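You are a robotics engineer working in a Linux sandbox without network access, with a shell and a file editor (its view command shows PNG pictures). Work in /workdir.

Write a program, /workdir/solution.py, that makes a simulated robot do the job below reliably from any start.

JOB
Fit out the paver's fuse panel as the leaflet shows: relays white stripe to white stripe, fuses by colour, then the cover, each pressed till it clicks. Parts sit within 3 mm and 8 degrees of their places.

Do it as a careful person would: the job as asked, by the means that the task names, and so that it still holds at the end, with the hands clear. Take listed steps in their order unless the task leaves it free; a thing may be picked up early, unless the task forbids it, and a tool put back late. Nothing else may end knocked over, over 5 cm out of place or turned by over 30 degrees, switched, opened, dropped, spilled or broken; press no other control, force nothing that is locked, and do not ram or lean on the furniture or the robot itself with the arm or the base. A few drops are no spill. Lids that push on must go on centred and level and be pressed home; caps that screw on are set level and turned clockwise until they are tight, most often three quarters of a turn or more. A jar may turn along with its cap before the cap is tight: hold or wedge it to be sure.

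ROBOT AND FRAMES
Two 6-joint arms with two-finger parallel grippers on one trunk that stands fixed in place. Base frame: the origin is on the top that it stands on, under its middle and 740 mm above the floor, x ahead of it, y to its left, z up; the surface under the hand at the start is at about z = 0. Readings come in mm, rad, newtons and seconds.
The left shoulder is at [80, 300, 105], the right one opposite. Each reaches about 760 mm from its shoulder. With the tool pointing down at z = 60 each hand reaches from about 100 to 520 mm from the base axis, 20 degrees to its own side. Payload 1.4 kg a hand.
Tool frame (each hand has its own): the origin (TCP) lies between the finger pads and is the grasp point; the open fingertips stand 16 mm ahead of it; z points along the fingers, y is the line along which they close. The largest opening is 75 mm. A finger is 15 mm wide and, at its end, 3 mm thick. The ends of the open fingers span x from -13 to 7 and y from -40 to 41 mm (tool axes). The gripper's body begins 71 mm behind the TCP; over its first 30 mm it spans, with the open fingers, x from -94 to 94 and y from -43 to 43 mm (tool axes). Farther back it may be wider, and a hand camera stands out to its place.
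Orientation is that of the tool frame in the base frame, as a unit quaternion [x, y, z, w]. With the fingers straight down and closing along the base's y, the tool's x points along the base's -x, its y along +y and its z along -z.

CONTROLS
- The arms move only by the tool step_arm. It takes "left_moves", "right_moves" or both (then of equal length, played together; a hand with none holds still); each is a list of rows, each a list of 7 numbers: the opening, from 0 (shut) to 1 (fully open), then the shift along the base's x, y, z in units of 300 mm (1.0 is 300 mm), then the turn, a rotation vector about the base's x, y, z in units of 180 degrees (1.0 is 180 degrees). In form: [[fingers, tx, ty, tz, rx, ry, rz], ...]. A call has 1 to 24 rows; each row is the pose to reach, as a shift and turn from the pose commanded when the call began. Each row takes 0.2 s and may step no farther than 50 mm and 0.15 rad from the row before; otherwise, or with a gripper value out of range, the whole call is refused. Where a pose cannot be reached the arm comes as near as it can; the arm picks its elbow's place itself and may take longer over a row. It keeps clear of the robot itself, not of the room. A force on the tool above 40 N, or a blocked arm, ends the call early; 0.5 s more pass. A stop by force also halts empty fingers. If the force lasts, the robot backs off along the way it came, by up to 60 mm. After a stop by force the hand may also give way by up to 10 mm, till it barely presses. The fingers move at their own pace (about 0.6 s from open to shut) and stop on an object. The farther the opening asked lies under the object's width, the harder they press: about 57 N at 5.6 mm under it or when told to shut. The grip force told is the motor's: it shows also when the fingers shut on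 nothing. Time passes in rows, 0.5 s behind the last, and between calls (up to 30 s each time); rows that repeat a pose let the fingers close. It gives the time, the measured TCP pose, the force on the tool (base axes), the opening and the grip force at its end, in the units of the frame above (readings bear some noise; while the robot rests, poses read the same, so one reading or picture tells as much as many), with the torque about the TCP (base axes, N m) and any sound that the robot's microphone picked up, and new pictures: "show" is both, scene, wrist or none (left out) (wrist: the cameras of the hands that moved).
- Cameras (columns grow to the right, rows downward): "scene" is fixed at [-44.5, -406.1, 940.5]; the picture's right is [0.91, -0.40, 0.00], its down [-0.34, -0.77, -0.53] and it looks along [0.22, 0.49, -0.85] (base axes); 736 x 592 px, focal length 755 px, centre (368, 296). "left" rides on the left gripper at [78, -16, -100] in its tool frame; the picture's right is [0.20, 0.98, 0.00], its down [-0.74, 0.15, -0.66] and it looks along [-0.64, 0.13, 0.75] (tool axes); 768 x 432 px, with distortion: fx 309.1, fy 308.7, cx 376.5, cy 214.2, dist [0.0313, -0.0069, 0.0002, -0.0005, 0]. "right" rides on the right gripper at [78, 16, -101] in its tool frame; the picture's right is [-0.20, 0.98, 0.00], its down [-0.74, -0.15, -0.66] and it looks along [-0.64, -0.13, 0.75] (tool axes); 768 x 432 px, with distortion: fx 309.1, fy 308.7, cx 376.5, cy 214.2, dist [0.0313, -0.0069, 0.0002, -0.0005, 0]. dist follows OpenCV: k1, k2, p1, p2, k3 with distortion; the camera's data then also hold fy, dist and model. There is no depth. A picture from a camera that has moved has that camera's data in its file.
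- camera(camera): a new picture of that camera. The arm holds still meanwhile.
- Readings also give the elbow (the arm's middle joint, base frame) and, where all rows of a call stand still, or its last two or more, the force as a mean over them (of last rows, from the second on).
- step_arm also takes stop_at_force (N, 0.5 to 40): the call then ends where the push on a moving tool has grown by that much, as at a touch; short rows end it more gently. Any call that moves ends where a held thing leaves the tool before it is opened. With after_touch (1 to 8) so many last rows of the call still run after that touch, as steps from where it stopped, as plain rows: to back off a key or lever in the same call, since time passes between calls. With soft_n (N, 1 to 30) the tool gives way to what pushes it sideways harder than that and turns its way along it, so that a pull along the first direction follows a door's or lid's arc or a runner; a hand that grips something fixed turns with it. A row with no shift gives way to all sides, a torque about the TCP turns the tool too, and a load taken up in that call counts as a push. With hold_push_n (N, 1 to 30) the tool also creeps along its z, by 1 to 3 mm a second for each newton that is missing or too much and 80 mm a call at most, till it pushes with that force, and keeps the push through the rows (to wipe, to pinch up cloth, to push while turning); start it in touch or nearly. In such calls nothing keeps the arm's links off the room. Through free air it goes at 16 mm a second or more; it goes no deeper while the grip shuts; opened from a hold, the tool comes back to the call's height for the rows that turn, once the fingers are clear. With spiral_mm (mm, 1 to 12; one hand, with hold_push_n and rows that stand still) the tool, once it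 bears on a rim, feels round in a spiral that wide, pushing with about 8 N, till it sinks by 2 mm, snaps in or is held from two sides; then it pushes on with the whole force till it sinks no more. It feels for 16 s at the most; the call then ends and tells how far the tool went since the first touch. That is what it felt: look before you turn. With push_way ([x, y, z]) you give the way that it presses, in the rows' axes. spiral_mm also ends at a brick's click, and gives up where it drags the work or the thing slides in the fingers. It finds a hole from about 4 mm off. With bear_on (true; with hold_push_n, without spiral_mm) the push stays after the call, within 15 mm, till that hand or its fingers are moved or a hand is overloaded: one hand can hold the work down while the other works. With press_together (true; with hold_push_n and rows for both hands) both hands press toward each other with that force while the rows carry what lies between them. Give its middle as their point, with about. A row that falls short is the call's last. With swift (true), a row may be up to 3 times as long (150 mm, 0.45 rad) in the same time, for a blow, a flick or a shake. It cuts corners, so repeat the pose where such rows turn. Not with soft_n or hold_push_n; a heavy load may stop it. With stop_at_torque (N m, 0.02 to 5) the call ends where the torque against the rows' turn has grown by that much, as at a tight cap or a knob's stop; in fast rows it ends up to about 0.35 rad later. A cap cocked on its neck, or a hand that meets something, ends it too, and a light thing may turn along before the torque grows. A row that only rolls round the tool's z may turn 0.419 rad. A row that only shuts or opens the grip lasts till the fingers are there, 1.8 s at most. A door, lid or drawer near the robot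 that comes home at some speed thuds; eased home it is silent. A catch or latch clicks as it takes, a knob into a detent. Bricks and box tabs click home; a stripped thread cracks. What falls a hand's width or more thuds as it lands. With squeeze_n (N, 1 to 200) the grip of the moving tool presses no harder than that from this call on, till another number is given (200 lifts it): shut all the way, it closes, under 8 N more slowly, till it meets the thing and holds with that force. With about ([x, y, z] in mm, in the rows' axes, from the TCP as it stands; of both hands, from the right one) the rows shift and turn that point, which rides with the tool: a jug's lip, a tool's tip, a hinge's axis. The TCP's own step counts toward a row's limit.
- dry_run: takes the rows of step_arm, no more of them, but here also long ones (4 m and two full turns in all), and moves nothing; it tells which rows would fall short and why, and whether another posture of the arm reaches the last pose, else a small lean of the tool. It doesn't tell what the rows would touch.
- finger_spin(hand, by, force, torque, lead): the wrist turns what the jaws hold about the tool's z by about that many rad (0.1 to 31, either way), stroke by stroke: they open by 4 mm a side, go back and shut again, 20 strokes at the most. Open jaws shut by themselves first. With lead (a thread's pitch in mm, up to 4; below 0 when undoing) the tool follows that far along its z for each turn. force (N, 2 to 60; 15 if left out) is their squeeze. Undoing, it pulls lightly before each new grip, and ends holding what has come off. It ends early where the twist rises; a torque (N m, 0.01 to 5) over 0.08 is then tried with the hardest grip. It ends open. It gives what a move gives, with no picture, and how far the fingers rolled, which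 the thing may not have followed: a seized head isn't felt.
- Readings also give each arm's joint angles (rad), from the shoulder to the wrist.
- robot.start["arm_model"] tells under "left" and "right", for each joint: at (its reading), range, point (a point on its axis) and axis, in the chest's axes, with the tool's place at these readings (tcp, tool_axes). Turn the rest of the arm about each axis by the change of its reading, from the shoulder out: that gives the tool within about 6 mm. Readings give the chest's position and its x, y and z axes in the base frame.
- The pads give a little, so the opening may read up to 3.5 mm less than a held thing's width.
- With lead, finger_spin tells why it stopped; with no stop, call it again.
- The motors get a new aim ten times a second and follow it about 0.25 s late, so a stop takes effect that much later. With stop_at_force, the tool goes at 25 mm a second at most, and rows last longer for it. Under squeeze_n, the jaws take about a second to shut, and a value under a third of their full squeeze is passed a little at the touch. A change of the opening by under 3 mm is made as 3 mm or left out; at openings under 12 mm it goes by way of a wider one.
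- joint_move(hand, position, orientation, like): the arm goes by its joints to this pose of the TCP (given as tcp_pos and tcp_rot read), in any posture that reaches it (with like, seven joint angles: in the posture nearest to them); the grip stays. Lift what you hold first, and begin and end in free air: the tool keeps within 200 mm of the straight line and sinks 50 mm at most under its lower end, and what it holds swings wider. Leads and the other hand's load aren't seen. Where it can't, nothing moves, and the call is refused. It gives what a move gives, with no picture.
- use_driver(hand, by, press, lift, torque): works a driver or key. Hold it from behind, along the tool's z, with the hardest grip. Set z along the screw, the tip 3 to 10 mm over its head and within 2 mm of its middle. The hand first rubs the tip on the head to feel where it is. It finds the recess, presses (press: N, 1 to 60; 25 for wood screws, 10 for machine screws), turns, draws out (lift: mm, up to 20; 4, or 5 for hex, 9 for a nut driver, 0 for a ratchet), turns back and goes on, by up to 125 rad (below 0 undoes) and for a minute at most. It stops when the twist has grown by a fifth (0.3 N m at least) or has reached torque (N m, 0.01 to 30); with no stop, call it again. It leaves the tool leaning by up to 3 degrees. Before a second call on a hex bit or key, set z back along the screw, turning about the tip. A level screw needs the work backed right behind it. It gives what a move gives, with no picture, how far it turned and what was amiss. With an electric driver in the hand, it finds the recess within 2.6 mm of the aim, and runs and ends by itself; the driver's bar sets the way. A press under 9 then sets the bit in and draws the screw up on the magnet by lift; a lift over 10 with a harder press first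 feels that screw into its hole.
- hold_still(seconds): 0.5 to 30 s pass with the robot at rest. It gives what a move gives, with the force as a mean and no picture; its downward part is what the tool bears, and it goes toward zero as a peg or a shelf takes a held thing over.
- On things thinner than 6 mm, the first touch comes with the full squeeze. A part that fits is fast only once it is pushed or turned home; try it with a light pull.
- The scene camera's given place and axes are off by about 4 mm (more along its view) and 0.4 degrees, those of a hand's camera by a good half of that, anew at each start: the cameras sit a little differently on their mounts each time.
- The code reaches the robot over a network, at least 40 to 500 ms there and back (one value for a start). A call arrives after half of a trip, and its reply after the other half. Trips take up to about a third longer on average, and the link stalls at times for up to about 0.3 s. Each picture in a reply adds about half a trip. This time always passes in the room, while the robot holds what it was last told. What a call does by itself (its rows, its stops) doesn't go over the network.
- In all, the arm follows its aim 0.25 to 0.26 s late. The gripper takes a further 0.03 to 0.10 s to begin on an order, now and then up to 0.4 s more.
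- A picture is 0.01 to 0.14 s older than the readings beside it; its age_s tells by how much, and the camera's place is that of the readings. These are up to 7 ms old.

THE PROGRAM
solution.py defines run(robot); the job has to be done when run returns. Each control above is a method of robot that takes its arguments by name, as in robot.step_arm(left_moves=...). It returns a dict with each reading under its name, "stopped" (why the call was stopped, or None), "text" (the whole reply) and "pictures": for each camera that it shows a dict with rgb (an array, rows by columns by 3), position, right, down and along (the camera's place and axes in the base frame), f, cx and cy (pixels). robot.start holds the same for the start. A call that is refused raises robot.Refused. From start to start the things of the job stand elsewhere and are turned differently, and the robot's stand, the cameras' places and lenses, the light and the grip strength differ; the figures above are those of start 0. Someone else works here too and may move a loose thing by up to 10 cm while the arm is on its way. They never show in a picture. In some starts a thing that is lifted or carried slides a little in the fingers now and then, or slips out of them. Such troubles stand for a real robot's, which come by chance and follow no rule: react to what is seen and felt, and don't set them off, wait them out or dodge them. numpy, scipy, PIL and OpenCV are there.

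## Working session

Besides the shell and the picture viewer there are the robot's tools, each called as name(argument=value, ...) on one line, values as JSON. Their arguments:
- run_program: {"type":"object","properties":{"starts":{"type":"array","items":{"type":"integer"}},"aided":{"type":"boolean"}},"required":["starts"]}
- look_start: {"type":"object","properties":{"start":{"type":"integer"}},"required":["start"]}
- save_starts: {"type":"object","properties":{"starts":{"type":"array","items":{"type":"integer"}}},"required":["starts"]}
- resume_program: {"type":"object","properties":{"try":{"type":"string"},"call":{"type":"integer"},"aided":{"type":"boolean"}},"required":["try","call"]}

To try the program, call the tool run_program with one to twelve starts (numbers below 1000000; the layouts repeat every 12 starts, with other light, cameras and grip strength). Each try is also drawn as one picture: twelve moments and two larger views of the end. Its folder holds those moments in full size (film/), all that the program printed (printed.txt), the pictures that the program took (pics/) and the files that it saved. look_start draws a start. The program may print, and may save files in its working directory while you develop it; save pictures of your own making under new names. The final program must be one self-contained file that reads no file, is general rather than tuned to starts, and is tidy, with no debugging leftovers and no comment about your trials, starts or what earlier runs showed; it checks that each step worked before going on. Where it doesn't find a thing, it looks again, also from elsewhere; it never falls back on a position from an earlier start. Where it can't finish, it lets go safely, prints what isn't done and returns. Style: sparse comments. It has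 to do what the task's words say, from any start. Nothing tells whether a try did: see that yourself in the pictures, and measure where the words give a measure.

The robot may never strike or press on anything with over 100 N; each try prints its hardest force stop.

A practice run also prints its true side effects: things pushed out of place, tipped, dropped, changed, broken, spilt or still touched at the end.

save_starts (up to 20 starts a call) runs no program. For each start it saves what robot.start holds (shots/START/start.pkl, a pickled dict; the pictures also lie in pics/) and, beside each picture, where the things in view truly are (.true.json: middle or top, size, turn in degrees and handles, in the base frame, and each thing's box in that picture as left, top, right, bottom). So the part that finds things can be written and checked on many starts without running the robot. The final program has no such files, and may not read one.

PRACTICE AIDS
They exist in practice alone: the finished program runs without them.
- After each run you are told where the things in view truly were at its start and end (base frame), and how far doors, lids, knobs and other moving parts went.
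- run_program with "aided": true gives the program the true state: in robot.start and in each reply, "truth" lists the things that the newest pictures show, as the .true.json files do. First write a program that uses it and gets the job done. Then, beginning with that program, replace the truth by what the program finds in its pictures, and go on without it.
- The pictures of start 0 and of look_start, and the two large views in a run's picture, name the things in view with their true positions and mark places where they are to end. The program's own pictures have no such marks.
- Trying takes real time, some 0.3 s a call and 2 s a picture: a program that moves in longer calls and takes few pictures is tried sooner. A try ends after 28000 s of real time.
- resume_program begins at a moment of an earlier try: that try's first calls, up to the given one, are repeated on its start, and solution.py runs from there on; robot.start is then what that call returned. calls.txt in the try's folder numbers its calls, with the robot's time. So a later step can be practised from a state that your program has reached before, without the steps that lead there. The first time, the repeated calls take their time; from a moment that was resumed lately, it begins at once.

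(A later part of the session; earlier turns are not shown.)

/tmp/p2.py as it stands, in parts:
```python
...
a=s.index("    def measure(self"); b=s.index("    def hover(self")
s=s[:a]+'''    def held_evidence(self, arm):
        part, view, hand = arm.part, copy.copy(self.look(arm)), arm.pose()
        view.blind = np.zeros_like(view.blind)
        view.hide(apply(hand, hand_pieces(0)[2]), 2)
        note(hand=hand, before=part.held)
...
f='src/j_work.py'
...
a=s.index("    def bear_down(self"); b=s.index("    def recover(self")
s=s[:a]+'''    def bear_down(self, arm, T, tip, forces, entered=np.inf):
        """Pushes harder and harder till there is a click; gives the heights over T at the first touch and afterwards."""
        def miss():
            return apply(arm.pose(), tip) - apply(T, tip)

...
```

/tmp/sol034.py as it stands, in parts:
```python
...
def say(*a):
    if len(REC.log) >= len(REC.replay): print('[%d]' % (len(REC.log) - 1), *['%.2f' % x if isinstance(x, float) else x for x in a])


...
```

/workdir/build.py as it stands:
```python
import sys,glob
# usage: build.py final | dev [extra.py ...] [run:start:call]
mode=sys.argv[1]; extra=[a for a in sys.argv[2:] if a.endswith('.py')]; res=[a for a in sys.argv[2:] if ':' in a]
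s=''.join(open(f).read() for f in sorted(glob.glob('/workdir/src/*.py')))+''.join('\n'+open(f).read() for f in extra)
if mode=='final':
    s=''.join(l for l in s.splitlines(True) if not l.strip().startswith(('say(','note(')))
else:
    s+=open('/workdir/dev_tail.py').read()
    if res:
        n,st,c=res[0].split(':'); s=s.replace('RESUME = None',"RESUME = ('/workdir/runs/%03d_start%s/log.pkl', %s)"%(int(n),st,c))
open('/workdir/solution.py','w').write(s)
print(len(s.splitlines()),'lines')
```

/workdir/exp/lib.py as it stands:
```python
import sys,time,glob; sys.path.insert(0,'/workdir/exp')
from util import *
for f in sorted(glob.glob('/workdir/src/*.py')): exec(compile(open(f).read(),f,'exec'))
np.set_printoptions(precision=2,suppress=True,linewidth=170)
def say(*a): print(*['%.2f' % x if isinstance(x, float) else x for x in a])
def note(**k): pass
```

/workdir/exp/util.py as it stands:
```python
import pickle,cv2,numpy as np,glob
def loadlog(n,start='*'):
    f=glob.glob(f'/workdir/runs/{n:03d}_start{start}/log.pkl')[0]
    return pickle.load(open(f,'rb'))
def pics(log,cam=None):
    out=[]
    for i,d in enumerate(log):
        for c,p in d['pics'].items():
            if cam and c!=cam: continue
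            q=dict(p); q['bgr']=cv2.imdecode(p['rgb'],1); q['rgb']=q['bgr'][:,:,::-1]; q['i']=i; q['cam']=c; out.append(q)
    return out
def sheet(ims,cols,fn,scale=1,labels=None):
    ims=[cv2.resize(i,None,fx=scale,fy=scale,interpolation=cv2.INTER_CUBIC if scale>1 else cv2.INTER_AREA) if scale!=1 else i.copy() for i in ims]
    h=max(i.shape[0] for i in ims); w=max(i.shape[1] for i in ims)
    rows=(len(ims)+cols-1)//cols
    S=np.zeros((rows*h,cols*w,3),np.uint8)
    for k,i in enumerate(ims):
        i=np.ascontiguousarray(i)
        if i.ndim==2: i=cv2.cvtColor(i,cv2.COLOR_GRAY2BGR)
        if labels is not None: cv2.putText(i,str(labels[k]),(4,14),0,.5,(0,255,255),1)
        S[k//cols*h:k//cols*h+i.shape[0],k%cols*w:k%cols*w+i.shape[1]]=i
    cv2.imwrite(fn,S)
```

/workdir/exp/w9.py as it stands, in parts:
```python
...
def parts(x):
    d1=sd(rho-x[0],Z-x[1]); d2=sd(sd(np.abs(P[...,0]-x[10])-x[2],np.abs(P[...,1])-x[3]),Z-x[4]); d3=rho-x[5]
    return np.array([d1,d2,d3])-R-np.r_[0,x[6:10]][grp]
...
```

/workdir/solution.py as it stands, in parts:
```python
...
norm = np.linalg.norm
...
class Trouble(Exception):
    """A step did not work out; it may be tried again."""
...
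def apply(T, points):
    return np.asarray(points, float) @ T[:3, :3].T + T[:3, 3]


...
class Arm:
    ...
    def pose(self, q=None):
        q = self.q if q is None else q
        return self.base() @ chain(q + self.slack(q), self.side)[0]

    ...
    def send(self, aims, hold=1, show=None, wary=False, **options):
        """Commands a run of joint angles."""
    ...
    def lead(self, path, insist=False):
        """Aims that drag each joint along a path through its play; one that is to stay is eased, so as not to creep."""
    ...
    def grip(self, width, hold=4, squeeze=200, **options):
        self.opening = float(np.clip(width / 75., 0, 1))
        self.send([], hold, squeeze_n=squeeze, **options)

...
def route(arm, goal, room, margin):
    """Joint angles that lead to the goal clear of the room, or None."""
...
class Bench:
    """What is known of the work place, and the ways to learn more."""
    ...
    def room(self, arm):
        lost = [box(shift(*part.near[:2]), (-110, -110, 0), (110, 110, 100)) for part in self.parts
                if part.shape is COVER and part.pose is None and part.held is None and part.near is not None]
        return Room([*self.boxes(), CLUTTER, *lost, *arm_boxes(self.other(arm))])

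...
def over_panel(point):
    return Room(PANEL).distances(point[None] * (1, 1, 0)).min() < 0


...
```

run_program(starts=[260,262,263,264,266,267,268,269,270,271])

```text
start 260: the program ran to its end; ended at 1383 s after 874 calls; force stops 2, the hardest at 40 N; side effects: none; picture: runs/035_start260/film.png
truly, at the start (base frame, mm): orange fuse middle [145.0, -91.0, 4.0], turned 70.0 degrees; yellow fuse middle [149.0, 60.0, 4.0], turned -170.0 degrees; green fuse middle [261.0, -51.0, 9.0], turned 136.0 degrees; blue fuse middle [317.0, -184.0, 4.0], turned -155.0 degrees; green fuse middle [258.0, -115.0, 4.0], turned -172.0 degrees; red fuse middle [133.0, -171.0, 4.0], turned 46.0 degrees; grey relay middle [232.0, 192.0, 14.0], turned -99.0 degrees; brown relay middle [215.0, 104.0, 14.0], turned -92.0 degrees; grey relay middle [150.0, 207.0, 14.0], turned 37.0 degrees; fuse panel cover middle [241.0, 354.0, 18.0], turned 143.0 degrees; fuse panel leaflet middle [541.0, 17.0, 133.0], turned -93.0 degrees; terminals box middle [665.0, -430.0, 30.0], turned -95.0 degrees; contact cleaner can middle [665.0, 550.0, 99.0], turned -70.0 degrees
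truly, at the end (base frame, mm): fuse panel cover middle [330.0, 50.0, 46.0], turned 90.0 degrees
The panel is fitted out.

start 262: the program ran to its end; ended at 1530 s after 876 calls; force stops 1, the hardest at 40 N; side effects: none; picture: runs/035_start262/film.png
truly, at the start (base frame, mm): orange fuse middle [114.0, -182.0, 4.0], turned 173.0 degrees; yellow fuse middle [254.0, -164.0, 4.0], turned -180.0 degrees; green fuse middle [158.0, -60.0, 4.0], turned -25.0 degrees; blue fuse middle [223.0, -404.0, 4.0], turned -156.0 degrees; green fuse middle [24.0, -154.0, 4.0], turned -149.0 degrees; red fuse middle [302.0, -275.0, 4.0], turned -166.0 degrees; grey relay middle [81.0, -45.0, 14.0], turned 126.0 degrees; brown relay middle [220.0, -38.0, 14.0], turned -125.0 degrees; grey relay middle [229.0, 28.0, 14.0], turned -33.0 degrees; fuse panel cover middle [399.0, 270.0, 18.0], turned 176.0 degrees; fuse panel leaflet middle [562.0, -131.0, 133.0], turned -96.0 degrees; contact cleaner can middle [665.0, 450.0, 99.0], turned -70.0 degrees; terminals box middle [665.0, -530.0, 30.0], turned -95.0 degrees
truly, at the end (base frame, mm): orange fuse middle [330.0, -65.0, 41.0], turned -90.0 degrees; yellow fuse middle [329.0, -84.0, 41.0], turned -90.0 degrees; green fuse middle [329.0, -141.0, 40.0], turned -90.0 degrees; blue fuse middle [330.0, -122.0, 41.0], turned -90.0 degrees; green fuse middle [329.0, -103.0, 41.0], turned -90.0 degrees; red fuse middle [330.0, -160.0, 41.0], turned -90.0 degrees; grey relay middle [330.0, 49.0, 35.0], turned -90.0 degrees; brown relay middle [330.0, 9.0, 35.0], turned -90.0 degrees; grey relay middle [330.0, -31.0, 35.0], turned -90.0 degrees; fuse panel cover middle [330.0, -50.0, 46.0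], turned 90.0 degrees
The panel is fitted out.

start 263: the program ran to its end; ended at 1505 s after 772 calls; force stops 1, the hardest at 40 N; side effects: none; picture: runs/035_start263/film.png
truly, at the start (base frame, mm): orange fuse middle [291.0, -277.0, 4.0], turned 110.0 degrees; yellow fuse middle [102.0, -147.0, 4.0], turned 165.0 degrees; green fuse middle [215.0, -168.0, 22.0], turned -90.0 degrees; blue fuse middle [325.0, -387.0, 4.0], turned -156.0 degrees; green fuse middle [143.0, -248.0, 4.0], turned 26.0 degrees; red fuse middle [130.0, -372.0, 4.0], turned -137.0 degrees; grey relay middle [106.0, 80.0, 14.0], turned -121.0 degrees; brown relay middle [219.0, -22.0, 14.0], turned 114.0 degrees; grey relay middle [114.0, -55.0, 14.0], turned -52.0 degrees; fuse panel cover middle [259.0, 236.0, 18.0], turned 177.0 degrees; fuse panel leaflet middle [525.0, -165.0, 133.0], turned -100.0 degrees; contact cleaner can middle [665.0, 450.0, 99.0], turned -70.0 degrees; terminals box middle [665.0, -530.0, 30.0], turned -95.0 degrees
truly, at the end (base frame, mm): orange fuse middle [329.0, -65.0, 41.0], turned -90.0 degrees; yellow fuse middle [329.0, -84.0, 40.0], turned -90.0 degrees; green fuse middle [329.0, -141.0, 41.0], turned 90.0 degrees; blue fuse middle [329.0, -122.0, 41.0], turned -90.0 degrees; green fuse middle [329.0, -103.0, 41.0], turned -90.0 degrees; red fuse middle [329.0, -160.0, 40.0], turned -90.0 degrees; grey relay middle [330.0, -31.0, 35.0], turned -90.0 degrees; brown relay middle [330.0, 9.0, 35.0], turned -90.0 degrees; grey relay middle [330.0, 49.0, 35.0], turned -90.0 degrees; fuse panel cover middle [330.0, -50.0, 46.0], turned 90.0 degrees
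The panel is fitted out.

start 264: the program ran to its end; ended at 1412 s after 809 calls; force stops 1, the hardest at 40 N; side effects: none; picture: runs/035_start264/film.png
truly, at the start (base frame, mm): orange fuse middle [333.0, -101.0, 4.0], turned 75.0 degrees; yellow fuse middle [88.0, 98.0, 4.0], turned 103.0 degrees; green fuse middle [171.0, 84.0, 4.0], turned 107.0 degrees; blue fuse middle [198.0, -138.0, 22.0], turned 61.0 degrees; green fuse middle [81.0, 10.0, 4.0], turned -13.0 degrees; red fuse middle [124.0, -186.0, 4.0], turned 117.0 degrees; grey relay middle [232.0, 326.0, 14.0], turned -12.0 degrees; brown relay middle [219.0, 159.0, 14.0], turned 79.0 degrees; grey relay middle [135.0, 174.0, 14.0], turned 84.0 degrees; fuse panel cover middle [240.0, 436.0, 18.0], turned 8.0 degrees; terminals box middle [665.0, -330.0, 30.0], turned -95.0 degrees; fuse panel leaflet middle [535.0, -21.0, 133.0], turned -96.0 degrees; contact cleaner can middle [665.0, 650.0, 99.0], turned -70.0 degrees
truly, at the end (base frame, mm): fuse panel cover middle [330.0, 150.0, 46.0], turned -90.0 degrees
The panel is fitted out.

start 266: the program ran to its end; ended at 1494 s after 879 calls; force stops 0; side effects: none; picture: runs/035_start266/film.png
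truly, at the start (base frame, mm): orange fuse middle [215.0, -106.0, 22.0], turned -90.0 degrees; yellow fuse middle [255.0, -65.0, 4.0], turned -101.0 degrees; green fuse middle [103.0, -62.0, 4.0], turned 96.0 degrees; blue fuse middle [27.0, -175.0, 4.0], turned 49.0 degrees; green fuse middle [303.0, -222.0, 4.0], turned 35.0 degrees; red fuse middle [143.0, -172.0, 4.0], turned -84.0 degrees; grey relay middle [176.0, 208.0, 14.0], turned -14.0 degrees; brown relay middle [141.0, -8.0, 14.0], turned -2.0 degrees; grey relay middle [237.0, 142.0, 14.0], turned -165.0 degrees; fuse panel cover middle [393.0, 310.0, 18.0], turned -28.0 degrees; fuse panel leaflet middle [535.0, -32.0, 133.0], turned -110.0 degrees; contact cleaner can middle [665.0, 550.0, 99.0], turned -70.0 degrees; terminals box middle [665.0, -430.0, 30.0], turned -95.0 degrees
truly, at the end (base frame, mm): fuse panel cover middle [330.0, 50.0, 46.0], turned -90.0 degrees
The panel is fitted out.

start 267: the program ran to its end; ended at 1358 s after 810 calls; force stops 0; side effects: none; picture: runs/035_start267/film.png
truly, at the start (base frame, mm): orange fuse middle [134.0, 233.0, 4.0], turned 19.0 degrees; yellow fuse middle [211.0, 270.0, 4.0], turned -102.0 degrees; green fuse middle [272.0, 122.0, 4.0], turned 47.0 degrees; blue fuse middle [87.0, 165.0, 4.0], turned -175.0 degrees; green fuse middle [216.0, 25.0, 4.0], turned -143.0 degrees; grey relay middle [346.0, 442.0, 14.0], turned 118.0 degrees; brown relay middle [294.0, 322.0, 14.0], turned 5.0 degrees; grey relay middle [416.0, 317.0, 14.0], turned 38.0 degrees; fuse panel cover middle [631.0, 313.0, 18.0], turned -46.0 degrees; terminals box middle [308.0, -421.0, 30.0], turned -140.0 degrees; fuse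 panel leaflet middle [571.0, -21.0, 133.0], turned -134.0 degrees
truly, at the end (base frame, mm): fuse panel cover middle [410.0, 156.0, 46.0], turned -135.0 degrees; terminals box middle [308.0, -421.0, 30.0], turned -140.0 degrees
The panel is fitted out.

start 268: the program ran to its end; ended at 1466 s after 925 calls; force stops 0; side effects: none; picture: runs/035_start268/film.png
truly, at the start (base frame, mm): orange fuse middle [170.0, -19.0, 4.0], turned -77.0 degrees; yellow fuse middle [61.0, 83.0, 4.0], turned -84.0 degrees; green fuse middle [215.0, 32.0, 22.0], turned -90.0 degrees; green fuse middle [83.0, -48.0, 4.0], turned -91.0 degrees; red fuse middle [282.0, -145.0, 4.0], turned -112.0 degrees; grey relay middle [214.0, 290.0, 14.0], turned -161.0 degrees; brown relay middle [114.0, 197.0, 14.0], turned -143.0 degrees; grey relay middle [159.0, 115.0, 14.0], turned 58.0 degrees; fuse panel cover middle [287.0, 442.0, 18.0], turned -155.0 degrees; fuse panel leaflet middle [548.0, 59.0, 133.0], turned -77.0 degrees; terminals box middle [665.0, -330.0, 30.0], turned -95.0 degrees; contact cleaner can middle [665.0, 650.0, 99.0], turned -70.0 degrees
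truly, at the end (base frame, mm): fuse panel cover middle [330.0, 150.0, 46.0], turned 90.0 degrees
brown relay: the left arm would come too near the robot
brown relay: the left arm would come too near the robot
The panel is fitted out.

start 269: the program ran to its end; ended at 1312 s after 841 calls; force stops 0; side effects: none; picture: runs/035_start269/film.png
truly, at the start (base frame, mm): orange fuse middle [271.0, -392.0, 4.0], turned -41.0 degrees; yellow fuse middle [324.0, -338.0, 4.0], turned -103.0 degrees; green fuse middle [387.0, -363.0, 4.0], turned 179.0 degrees; blue fuse middle [570.0, -290.0, 4.0], turned 74.0 degrees; green fuse middle [443.0, -458.0, 4.0], turned 29.0 degrees; red fuse middle [541.0, -355.0, 4.0], turned 41.0 degrees; grey relay middle [172.0, -49.0, 14.0], turned 13.0 degrees; brown relay middle [331.0, -226.0, 14.0], turned 128.0 degrees; grey relay middle [214.0, -178.0, 14.0], turned -76.0 degrees; fuse panel cover middle [293.0, 143.0, 18.0], turned -28.0 degrees; contact cleaner can middle [293.0, 435.0, 99.0], turned -25.0 degrees; fuse panel leaflet middle [605.0, -63.0, 133.0], turned -49.0 degrees
truly, at the end (base frame, mm): orange fuse middle [420.0, -167.0, 40.0], turned 135.0 degrees; grey relay middle [397.0, -142.0, 35.0], turned -45.0 degrees; brown relay middle [369.0, -114.0, 35.0], turned -44.0 degrees; grey relay middle [340.0, -86.0, 35.0], turned -45.0 degrees; fuse panel cover middle [410.0, -156.0, 46.0], turned -45.0 degrees; contact cleaner can middle [293.0, 435.0, 99.0], turned -25.0 degrees; penetrating oil can middle [-11.0, 739.0, 99.0], turned -45.0 degrees
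red fuse: the fingers missed it
red fuse: the right arm stopped: out of reach
The panel is fitted out.

start 270: the program ran to its end; ended at 1679 s after 988 calls; force stops 0; side effects: none; picture: runs/035_start270/film.png
truly, at the start (base frame, mm): orange fuse middle [73.0, 59.0, 4.0], turned -47.0 degrees; yellow fuse middle [256.0, 62.0, 4.0], turned -106.0 degrees; blue fuse middle [202.0, -172.0, 5.0], turned -102.0 degrees; green fuse middle [66.0, -49.0, 4.0], turned 80.0 degrees; red fuse middle [120.0, -40.0, 4.0], turned 110.0 degrees; grey relay middle [218.0, 220.0, 14.0], turned 169.0 degrees; grey relay middle [150.0, 223.0, 14.0], turned 61.0 degrees; fuse panel cover middle [393.0, 443.0, 18.0], turned 14.0 degrees; fuse panel leaflet middle [524.0, 55.0, 133.0], turned -94.0 degrees; terminals box middle [665.0, -330.0, 30.0], turned -95.0 degrees; contact cleaner can middle [665.0, 650.0, 99.0], turned -70.0 degrees
truly, at the end (base frame, mm): fuse panel cover middle [330.0, 150.0, 46.0], turned -90.0 degrees
grey relay: the right arm would come too near the robot
The panel is fitted out.

start 271: the program ran to its end; ended at 1301 s after 780 calls; force stops 1, the hardest at 40 N; side effects: none; picture: runs/035_start271/film.png
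truly, at the start (base frame, mm): orange fuse middle [336.0, -168.0, 4.0], turned -81.0 degrees; yellow fuse middle [261.0, -44.0, 8.0], turned 156.0 degrees; green fuse middle [97.0, 3.0, 4.0], turned 55.0 degrees; blue fuse middle [222.0, -275.0, 5.0], turned -80.0 degrees; green fuse middle [138.0, -109.0, 4.0], turned -12.0 degrees; red fuse middle [287.0, -222.0, 4.0], turned 173.0 degrees; grey relay middle [151.0, 182.0, 14.0], turned -132.0 degrees; brown relay middle [133.0, 80.0, 14.0], turned 147.0 degrees; grey relay middle [214.0, 141.0, 14.0], turned 139.0 degrees; fuse panel cover middle [322.0, 383.0, 18.0], turned -50.0 degrees; fuse panel leaflet middle [551.0, 57.0, 133.0], turned -91.0 degrees; terminals box middle [665.0, -430.0, 30.0], turned -95.0 degrees; contact cleaner can middle [665.0, 550.0, 99.0], turned -70.0 degrees
truly, at the end (base frame, mm): fuse panel cover middle [330.0, 50.0, 46.0], turned -90.0 degrees
brown relay: something is in the way
The panel is fitted out.
```

```bash
cd /workdir; ls runs/035_start260 runs/035_start260/pics | head -30; head -5 runs/035_start260/calls.txt | cut -c1-400; grep -n -i -E "stopp|force" runs/035_*/calls.txt | cut -c1-330 | head -20; cat exp/lov2.py; python exp/lov2.py 35
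```

```text
runs/035_start260:
calls.txt
film
film.png
pics
printed.txt
solution.py

runs/035_start260/pics:
000_left.json
000_left.png
000_right.json
000_right.png
000_scene.json
000_scene.png
010_right.json
010_right.png
013_right.json
013_right.png
015_right.json
015_right.png
018_right.json
018_right.png
023_right.json
023_right.png
025_right.json
025_right.png
031_right.json
031_right.png
036_right.json
1 0.8 s joint_move
2 1.7 s joint_move
3 3.5 s step_arm
4 5.3 s step_arm
5 5.6 s dry_run
import sys,glob,json,cv2,numpy as np
sys.path.insert(0,'exp')
exec(open('/workdir/exp/lib.py').read())
n=int(sys.argv[1]); ims=[];lab=[]
for d in sorted(glob.glob(f'runs/{n:03d}_start*')):
    fs=sorted(glob.glob(d+'/pics/*.png'),key=lambda f:int(f.split('/')[-1].split('_')[0]))[-24:]
    rows=[]
    for f in fs:
        im=cv2.imread(f); hsv=cv2.cvtColor(cv2.GaussianBlur(im,(0,0),1),cv2.COLOR_BGR2HSV).astype(float); h,s,v=hsv[...,0]*2,hsv[...,1]/255,hsv[...,2]
        m=[((np.abs((h-H+180)%360-180)<12)&(s>.55)&(v>60)) for H in (357,135,222)]
        z=json.load(open(f[:-4]+'.json'))
        rows.append((min(k.sum() for k in m),m[0][120:200,340:430].sum()>500,f,im))
    last=max([k for k,r in enumerate(rows) if r[1]]+[-1])
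    best=max(rows[last+1:],key=first)
    ims.append(cv2.resize(best[3][:300],(640,250))); lab.append(d[-8:]+' '+best[2].split('/')[-1])
sheet(ims,2,'v/a.png',1,lab)
```

View /workdir/v/a.png

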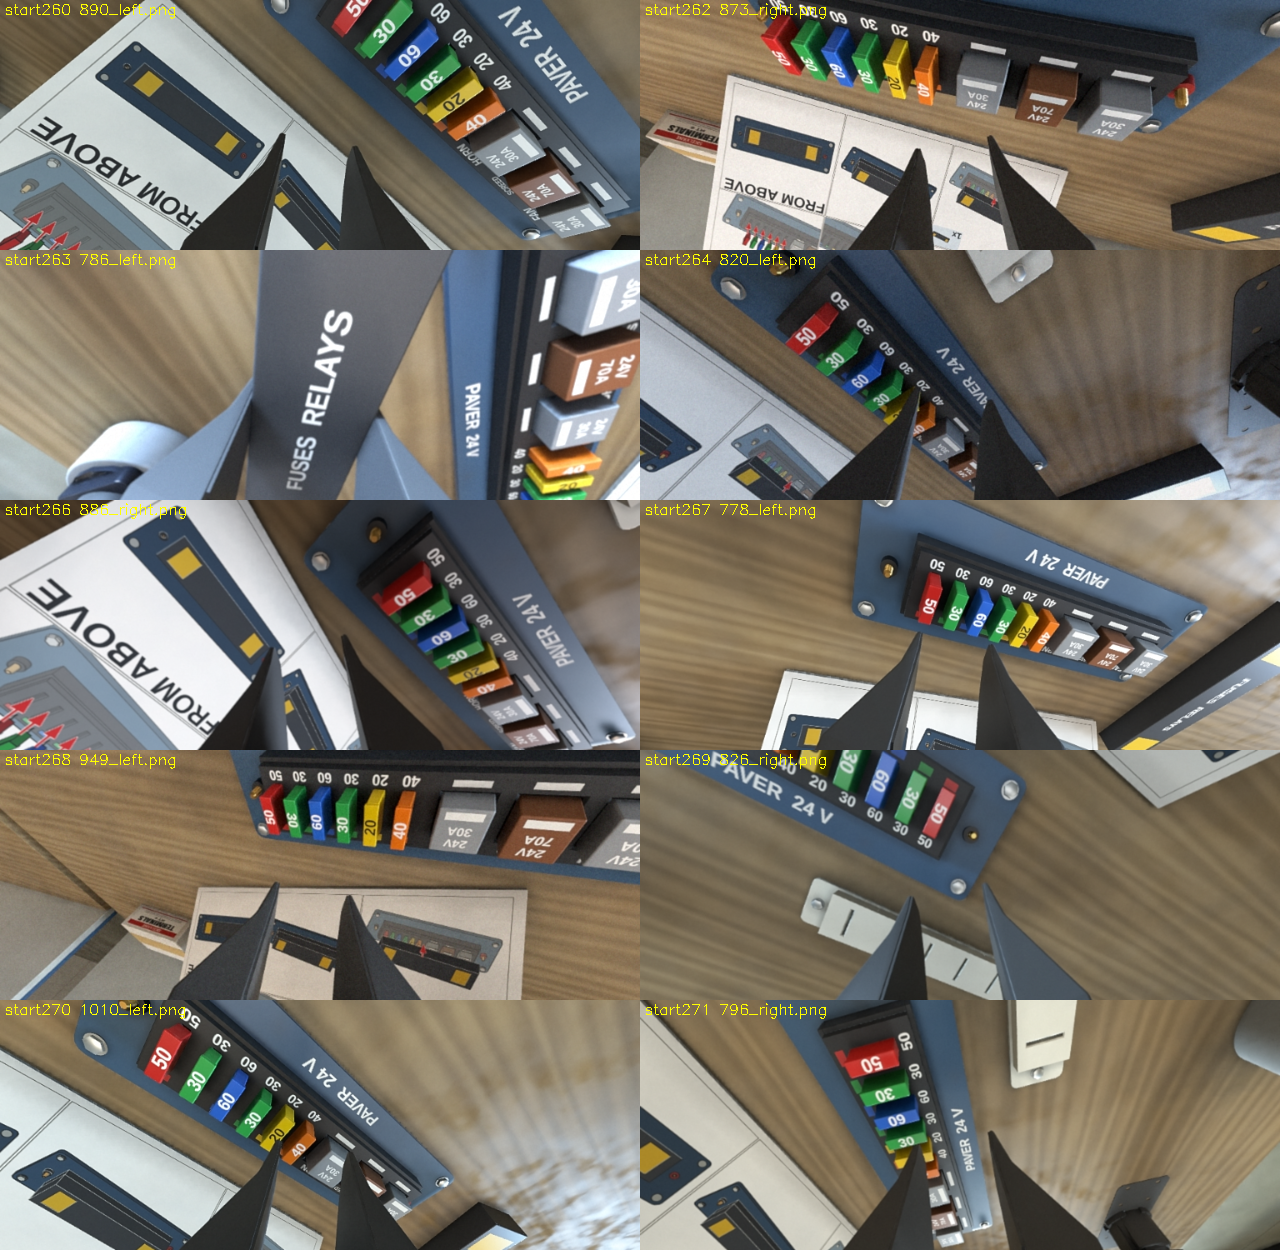

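View /workdir/runs/035_start260/film.png

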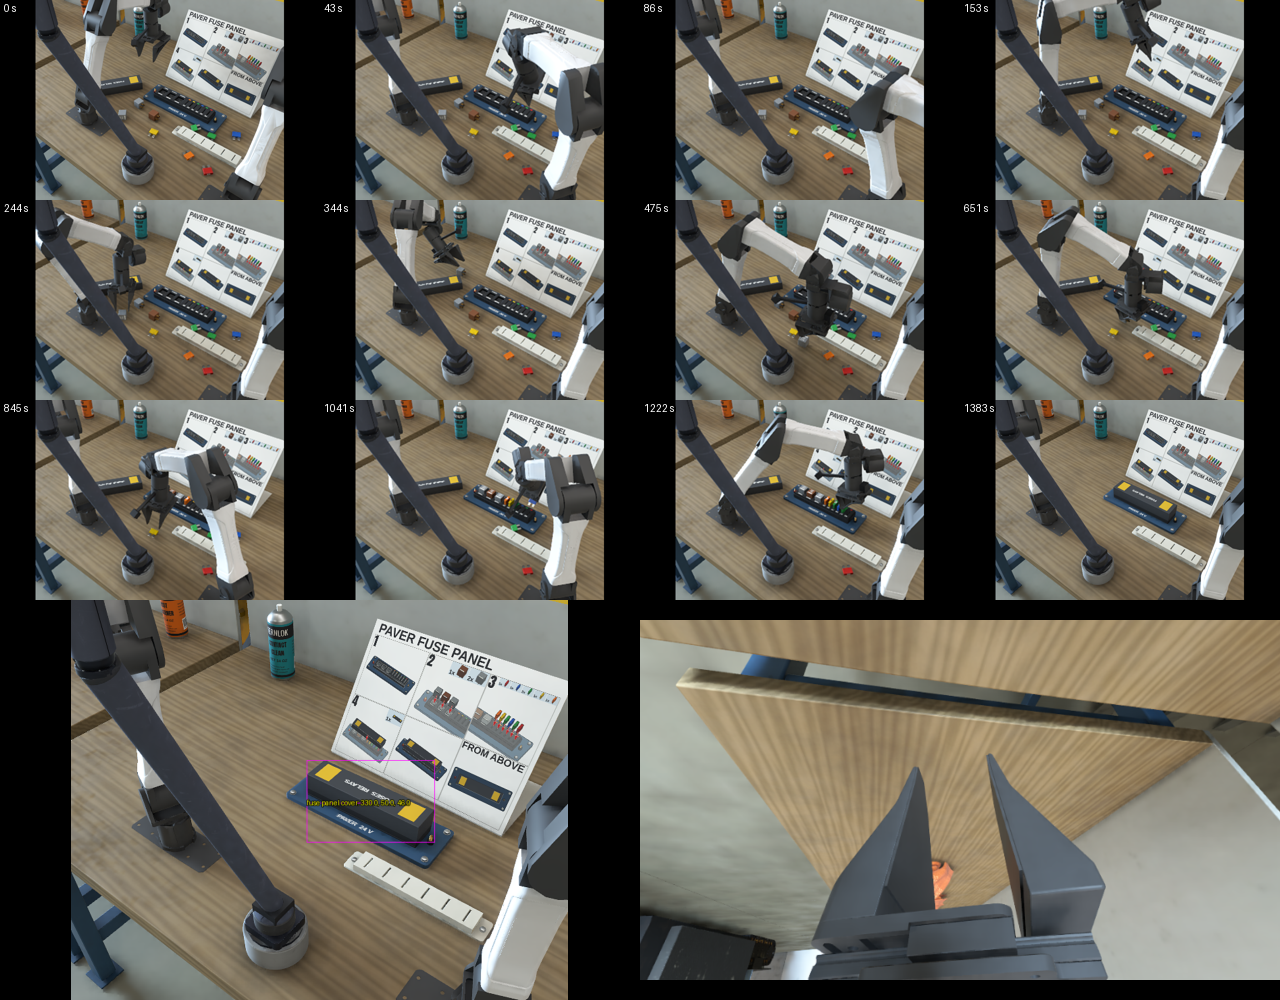

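```bash
cd /workdir; grep -B2 -A3 "STOPPED" runs/02[4578]_*/say.txt runs/033_*/say.txt | cut -c1-220 | head -120; ls runs/035_start269/pics/*.png | tail -22; ls runs/035_start264/pics/*.png | tail -14
```

```text
runs/024_start100/say.txt-[768]   push 17 [-2.56  1.89  0.82  0.51  0.67 -0.06] None
runs/024_start100/say.txt-[769]   push 20 [-3.05  2.81 -0.6   0.69  0.8  -0.07] None
runs/024_start100/say.txt:  [770] STOPPED stopped in row 4 (left hand): the force on the tool passed its limit at 40 N (the readings are from after the stop); the commanded pose is now the measured one
runs/024_start100/say.txt-[771] inserted True 9.64 [-1.26 -0.63 -0.45  0.17  0.27 -0.33]
runs/024_start100/say.txt-[773] == blue fuse take left 2.83 [-178. -350.   18.] tilt 30 t=1255
runs/024_start100/say.txt-[777]   reset [ 0.25  1.6  -1.    1.19 -0.91 -1.  ]
--
runs/024_start97/say.txt-[727]   push 17 [-3.24  0.38 -1.13 -0.21  0.64  0.14] None
runs/024_start97/say.txt-[728]   push 20 [-3.55 -0.65 -2.28 -0.26  0.78  0.02] None
runs/024_start97/say.txt:  [729] STOPPED stopped in row 3 (right hand): the force on the tool passed its limit at 40 N (the readings are from after the stop); the commanded pose is now the measured one
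runs/024_start97/say.txt-[730] inserted True 7.75 [-1.15  1.03 -1.98  0.13  0.39 -0.04]
runs/024_start97/say.txt-[732] == cover take left 0.01 [ 58. 340.  32.] tilt 0 t=1088
runs/024_start97/say.txt-[740]   reset [ 0.59  0.65  0.83  0.07 -0.35  0.88]
--
runs/024_start99/say.txt-[660]   push 14 [-0.93 -0.01  3.37 -0.01  0.42  0.25] None
runs/024_start99/say.txt-[661]   push 17 [-2.28 -0.74  1.14 -0.02  0.68  0.19] None
runs/024_start99/say.txt:  [662] STOPPED stopped in row 4 (left hand): the force on the tool passed its limit at 40 N (the readings are from after the stop); the commanded pose is now the measured one
runs/024_start99/say.txt-[663] inserted True 9.33 [-0.58 -0.19 -0.38  0.1   0.31  0.22]
runs/024_start99/say.txt-[665] == cover take left 2.72 [ -7. 268.  28.] tilt 45 t=1076
runs/024_start99/say.txt-[671]   reset [-0.27  1.35 -0.57 -1.75 -1.05 -0.81]
--
runs/025_start121/say.txt-[208]   down 0 [-0.95  0.08 -0.27  0.17  0.23 -0.1 ]
runs/025_start121/say.txt-[209] gripped 27.60 27.80
runs/025_start121/say.txt:  [211] STOPPED stopped in row 6 (left hand): the held thing left the tool; the commanded pose is now the measured one
runs/025_start121/say.txt-brown relay: the left arm stopped: stopped in row 6 (left hand): the held thing left the tool; the commanded pose is now the measured one
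runs/025_start121/say.txt-[217] sight left reach 1.21 [ 0.4   0.17 -0.99 -0.   -0.11 -0.14]
runs/025_start121/say.txt-[219]   try brown relay [-244.    8.    4.] 3.81
--
runs/027_start135/say.txt-[170]   push 15 [-1.12 -1.79  2.97 -0.52  0.23 -0.12] None
runs/027_start135/say.txt-[171]   push 19 [-2.67 -2.79 -0.37 -0.79  0.48 -0.19] None
runs/027_start135/say.txt:  [172] STOPPED stopped in row 4 (left hand): the force on the tool passed its limit at 40 N (the readings are from after the stop); the commanded pose is now the measured one
runs/027_start135/say.txt-[173] inserted True 6.90 [ 0.34 -0.95 -0.01 -0.45  0.05 -0.17]
runs/027_start135/say.txt-[175] == brown relay take left 3.89 [-209.   25.   20.] tilt 45 t=306
runs/027_start135/say.txt-[181]   reset [-0.31 -0.67  1.05 -1.71 -0.67 -0.71]
--
runs/027_start135/say.txt-[263]   push 15 [ 0.04 -0.26  2.66  0.03 -0.07 -0.17] None
runs/027_start135/say.txt-[264]   push 19 [-0.71  0.4   1.25  0.02  0.03 -0.04] None
runs/027_start135/say.txt:  [265] STOPPED stopped in row 3 (left hand): the force on the tool passed its limit at 40 N (the readings are from after the stop); the commanded pose is now the measured one
runs/027_start135/say.txt-[266] inserted True 6.55 [ 0.6  -0.87 -0.22  0.02 -0.37 -0.23]
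runs/027_start135/say.txt-[268] == grey relay take left 3.14 [-113.  101.   20.] tilt 45 t=415
runs/027_start135/say.txt-[274]   reset [-0.6  -1.63  1.22 -1.77  0.96 -0.88]
--
runs/027_start153/say.txt-[371]   push 19 [-2.44 -1.96  2.29 -0.19  0.3  -0.69] None
runs/027_start153/say.txt-[372]   push 23 [-3.54 -1.44 -0.59  0.16  0.54 -0.77] None
runs/027_start153/say.txt:  [373] STOPPED stopped in row 3 (left hand): the force on the tool passed its limit at 40 N (the readings are from after the stop); the commanded pose is now the measured one
runs/027_start153/say.txt-[374] inserted True 7.44 [-1.78 -1.11 -0.1   0.01  0.13 -0.88]
runs/027_start153/say.txt-[376] == orange fuse take left 5.83 [ -76. -111.   22.] tilt 34 t=623
runs/027_start153/say.txt-[380]   reset [ 0.57 -2.04  0.83 -1.63 -0.81  0.86]
--
runs/028_start158/say.txt-[422]   push 14 [-1.92 -0.76  0.8   0.14  0.39 -0.3 ] None
runs/028_start158/say.txt-[423]   push 17 [-2.42 -0.06 -0.3   0.29  0.55 -0.3 ] None
runs/028_start158/say.txt:  [424] STOPPED stopped in row 4 (left hand): the force on the tool passed its limit at 40 N (the readings are from after the stop); the commanded pose is now the measured one
runs/028_start158/say.txt-[425] inserted True 8.91 [-1.23 -1.81 -1.35 -0.09  0.29 -0.23]
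runs/028_start158/say.txt-[427] == yellow fuse take right 5.15 [ -78. -114.   17.] tilt 1 t=556
runs/028_start158/say.txt-[437]   reset [ 0.41  1.43  0.19 -0.64 -0.95  0.81]
--
runs/028_start164/say.txt-[453]   down 0 [ 0.95  0.64  0.93  0.11 -0.18  0.  ]
runs/028_start164/say.txt-[455]   pivoted [-0.31  2.13  2.74  0.75 -2.67 -0.44] 5.50
runs/028_start164/say.txt:  [456] STOPPED stopped in row 1 (right hand): the held thing left the tool; the commanded pose is now the measured one
runs/028_start164/say.txt-yellow fuse: the right arm stopped: stopped in row 1 (right hand): the held thing left the tool; the commanded pose is now the measured one
runs/028_start164/say.txt-[463] sight right reach 1.72 [ 0.64 -0.15  0.29 -0.14  0.29  0.01]
runs/028_start164/say.txt-[473] sight right reach 1.52 [-0.11 -0.09 -0.12  0.03 -0.07  0.03]
--
runs/028_start167/say.txt-[279]   push 23 [-1.54  0.32 -3.14  0.07  0.69  0.11] None
runs/028_start167/say.txt-[280]   push 27 [-3.32 -0.19 -6.01  0.18  0.78 -0.  ] None
runs/028_start167/say.txt:  [281] STOPPED stopped in row 4 (left hand): the force on the tool passed its limit at 40 N (the readings are from after the stop); the commanded pose is now the measured one
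runs/028_start167/say.txt-[282] inserted True 5.31 [-1.34 -0.5  -1.69 -0.23 -0.05  0.03]
runs/028_start167/say.txt-[284] == grey relay take left 5.23 [-218.  142.   22.] tilt 15 t=512
runs/028_start167/say.txt-[288]   reset [ 0.45 -1.    0.55 -0.81 -0.87 -1.16]
--
runs/028_start167/say.txt-[381]   push 23 [-1.89  0.28 -5.27  0.15  0.41  0.07] snap
runs/028_start167/say.txt-[382] inserted True 6.14 [ 0.21  0.08 -0.83  0.36 -0.12 -0.03]
runs/028_start167/say.txt:  [383] STOPPED stopped in row 1 (right hand): the force on the tool passed its limit at 40 N (the readings are from after the stop); the commanded pose is now the measured one
runs/028_start167/say.txt-grey relay: the right arm stopped: stopped in row 1 (right hand): the force on the tool passed its limit at 40 N (the readings are from after the stop); the commanded pose is now the measured on
runs/028_start167/say.txt-[384] == orange fuse take right 0.49 [ -34. -239.   17.] tilt 0 t=659
runs/028_start167/say.txt-[390]   reset [-0.55 -1.13  0.65 -1.06  0.3   0.97]
--
runs/033_start191/say.txt-[904] measure cover 2.12 lean -0 [-1.8 -0.3 -3.3] 1.08 
runs/033_start191/say.txt-[904] == cover set_down left 1.73 [-139.  101.   35.] tilt 0 t=1529
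runs/033_start191/say.txt:  [906] STOPPED stopped in row 18 (left hand): the held thing left the tool; the commanded pose is now the measured one
runs/033_start191/say.txt-cover: the left arm stopped: stopped in row 18 (left hand): the held thing left the tool; the commanded pose is now the measured one
runs/033_start191/say.txt-[911] sight left reach 1.24 [ 0.87 -0.29  0.18  0.08 -0.12  0.16]
runs/033_start191/say.txt-[913] sight left reach 1.01 [-0.18 -0.31  0.39  0.01 -0.07  0.11]
--
runs/033_start196/say.txt-[185] inserted True 6.70 [ 0.22  1.48 -0.39 -0.14 -0.29  0.09]
runs/033_start196/say.txt-[187] == brown relay take left 4.42 [-200.   59.   21.] tilt 36 t=354
runs/033_start196/say.txt:  [189] STOPPED stopped in row 14 (left hand): the arm was blocked (arm near the robot's body); the commanded pose is now the measured one
runs/033_start196/say.txt-brown relay: the left arm stopped: stopped in row 14 (left hand): the arm was blocked (arm near the robot's body); the commanded pose is now the measured one
runs/033_start196/say.txt-[191] == brown relay take left 5.38 [-201.   58.   26.] tilt 35 t=366
runs/033_start196/say.txt-REFUSED 195 joint_move it found no way there; nothing moved
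runs/035_start269/pics/721_right.png
runs/035_start269/pics/729_right.png
runs/035_start269/pics/736_right.png
runs/035_start269/pics/751_right.png
runs/035_start269/pics/756_right.png
runs/035_start269/pics/760_right.png
runs/035_start269/pics/774_right.png
runs/035_start269/pics/781_right.png
runs/035_start269/pics/785_right.png
runs/035_start269/pics/792_right.png
runs/035_start269/pics/796_right.png
runs/035_start269/pics/801_right.png
runs/035_start269/pics/822_right.png
runs/035_start269/pics/824_right.png
runs/035_start269/pics/826_right.png
runs/035_start269/pics/834_left.png
runs/035_start269/pics/841_left.png
runs/035_start269/pics/845_left.png
runs/035_start269/pics/863_right.png
runs/035_start269/pics/870_right.png
runs/035_start269/pics/874_right.png
runs/035_start269/pics/879_right.png
runs/035_start264/pics/771_left.png
runs/035_start264/pics/786_left.png
runs/035_start264/pics/790_left.png
runs/035_start264/pics/793_left.png
runs/035_start264/pics/815_left.png
runs/035_start264/pics/817_left.png
runs/035_start264/pics/820_left.png
runs/035_start264/pics/826_left.png
runs/035_start264/pics/832_left.png
runs/035_start264/pics/836_left.png
runs/035_start264/pics/841_left.png
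runs/035_start264/pics/844_left.png
runs/035_start264/pics/848_left.png
runs/035_start264/pics/855_left.png
```

```bash
cd /workdir; python - <<'EOF'
import sys,cv2,numpy as np
exec(open('/workdir/exp/lib.py').read())
fs=['runs/035_start269/pics/822_right.png','runs/035_start269/pics/824_right.png','runs/035_start264/pics/815_left.png','runs/035_start264/pics/817_left.png']
sheet([cv2.imread(f) for f in fs],2,'v/a.png',1,[f[9:] for f in fs])
EOF
```

```text
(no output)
```

View /workdir/v/a.png

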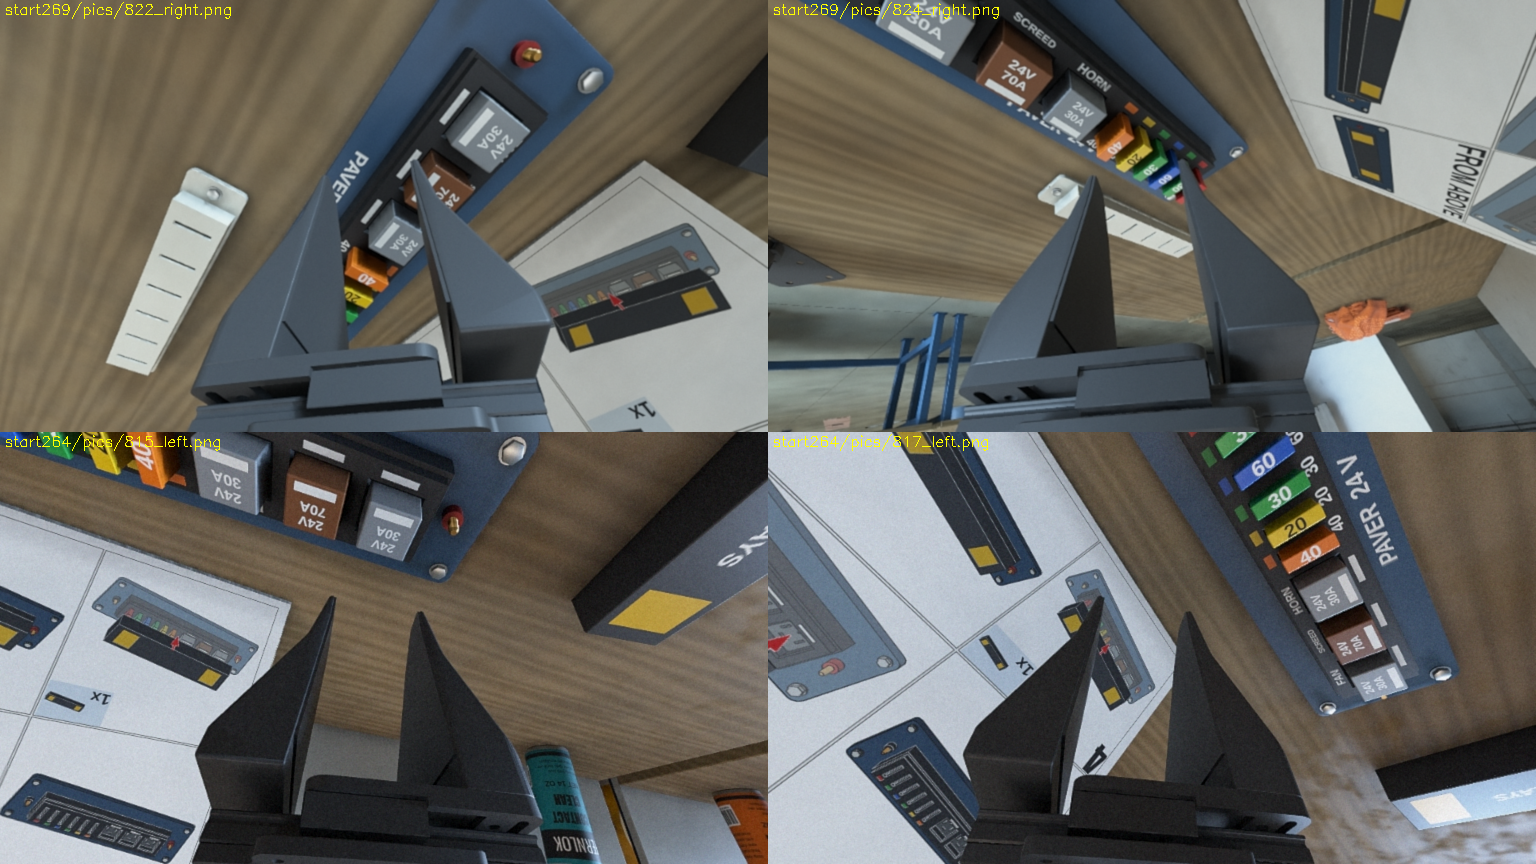

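```bash
cd /workdir
cat > exp/o9.py <<'EOF'
TIME_LIMIT = 2900.
_go = Bench.go


def go(self, arm, q, margin, **options):
    part = arm.part
    if not hasattr(self, 'to_drop') and self.parts:
        rng = self.drop_rng = np.random.default_rng(int(self.robot.start['pictures']['scene']['rgb'].sum()))
        fuses = [self.parts[k] for k in rng.choice(np.arange(3, 9), 3, False)]
        self.to_drop = {self.parts[rng.integers(3)]: 'panel', fuses[0]: 'panel', fuses[1]: 'panel', fuses[2]: 'any'}
    mode = self.to_drop.get(part) if part else None
    onto = mode and over_panel(arm.pose(q)[:3, 3]) and not over_panel(arm.pose()[:3, 3])
    if mode == 'any' or onto:
        path = route(arm, q, self.room(arm), margin)
        if path:
            del self.to_drop[part]
            far = self.drop_rng.uniform(0, 70)
            k = next(k for k, p in enumerate(path) if norm((arm.pose(p) - arm.pose(q))[:2, 3]) <= far)
            if mode == 'any':
                k = self.drop_rng.integers(len(path))
            arm.send(arm.lead(path[:k + 1]), wary=True, hold=0)
            say('DROP', part.name, mode, apply(arm.pose() @ part.held, part.shape.middle).round(), (arm.pose() @ part.held)[:3, 1])
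            with contextlib.suppress(Trouble):
                arm.grip(min(arm.width + 16, 75))
            arm.send([], 2, 'both')
            raise Trouble('dropped on purpose')
    return _go(self, arm, q, margin, **options)


Bench.go = go
EOF
python build.py dev exp/o9.py; cp solution.py /tmp/sol036.py; df -h /workdir | tail -1
```

```text
2326 lines
/dev/vda        252G  6.1G   76G   8% /
```

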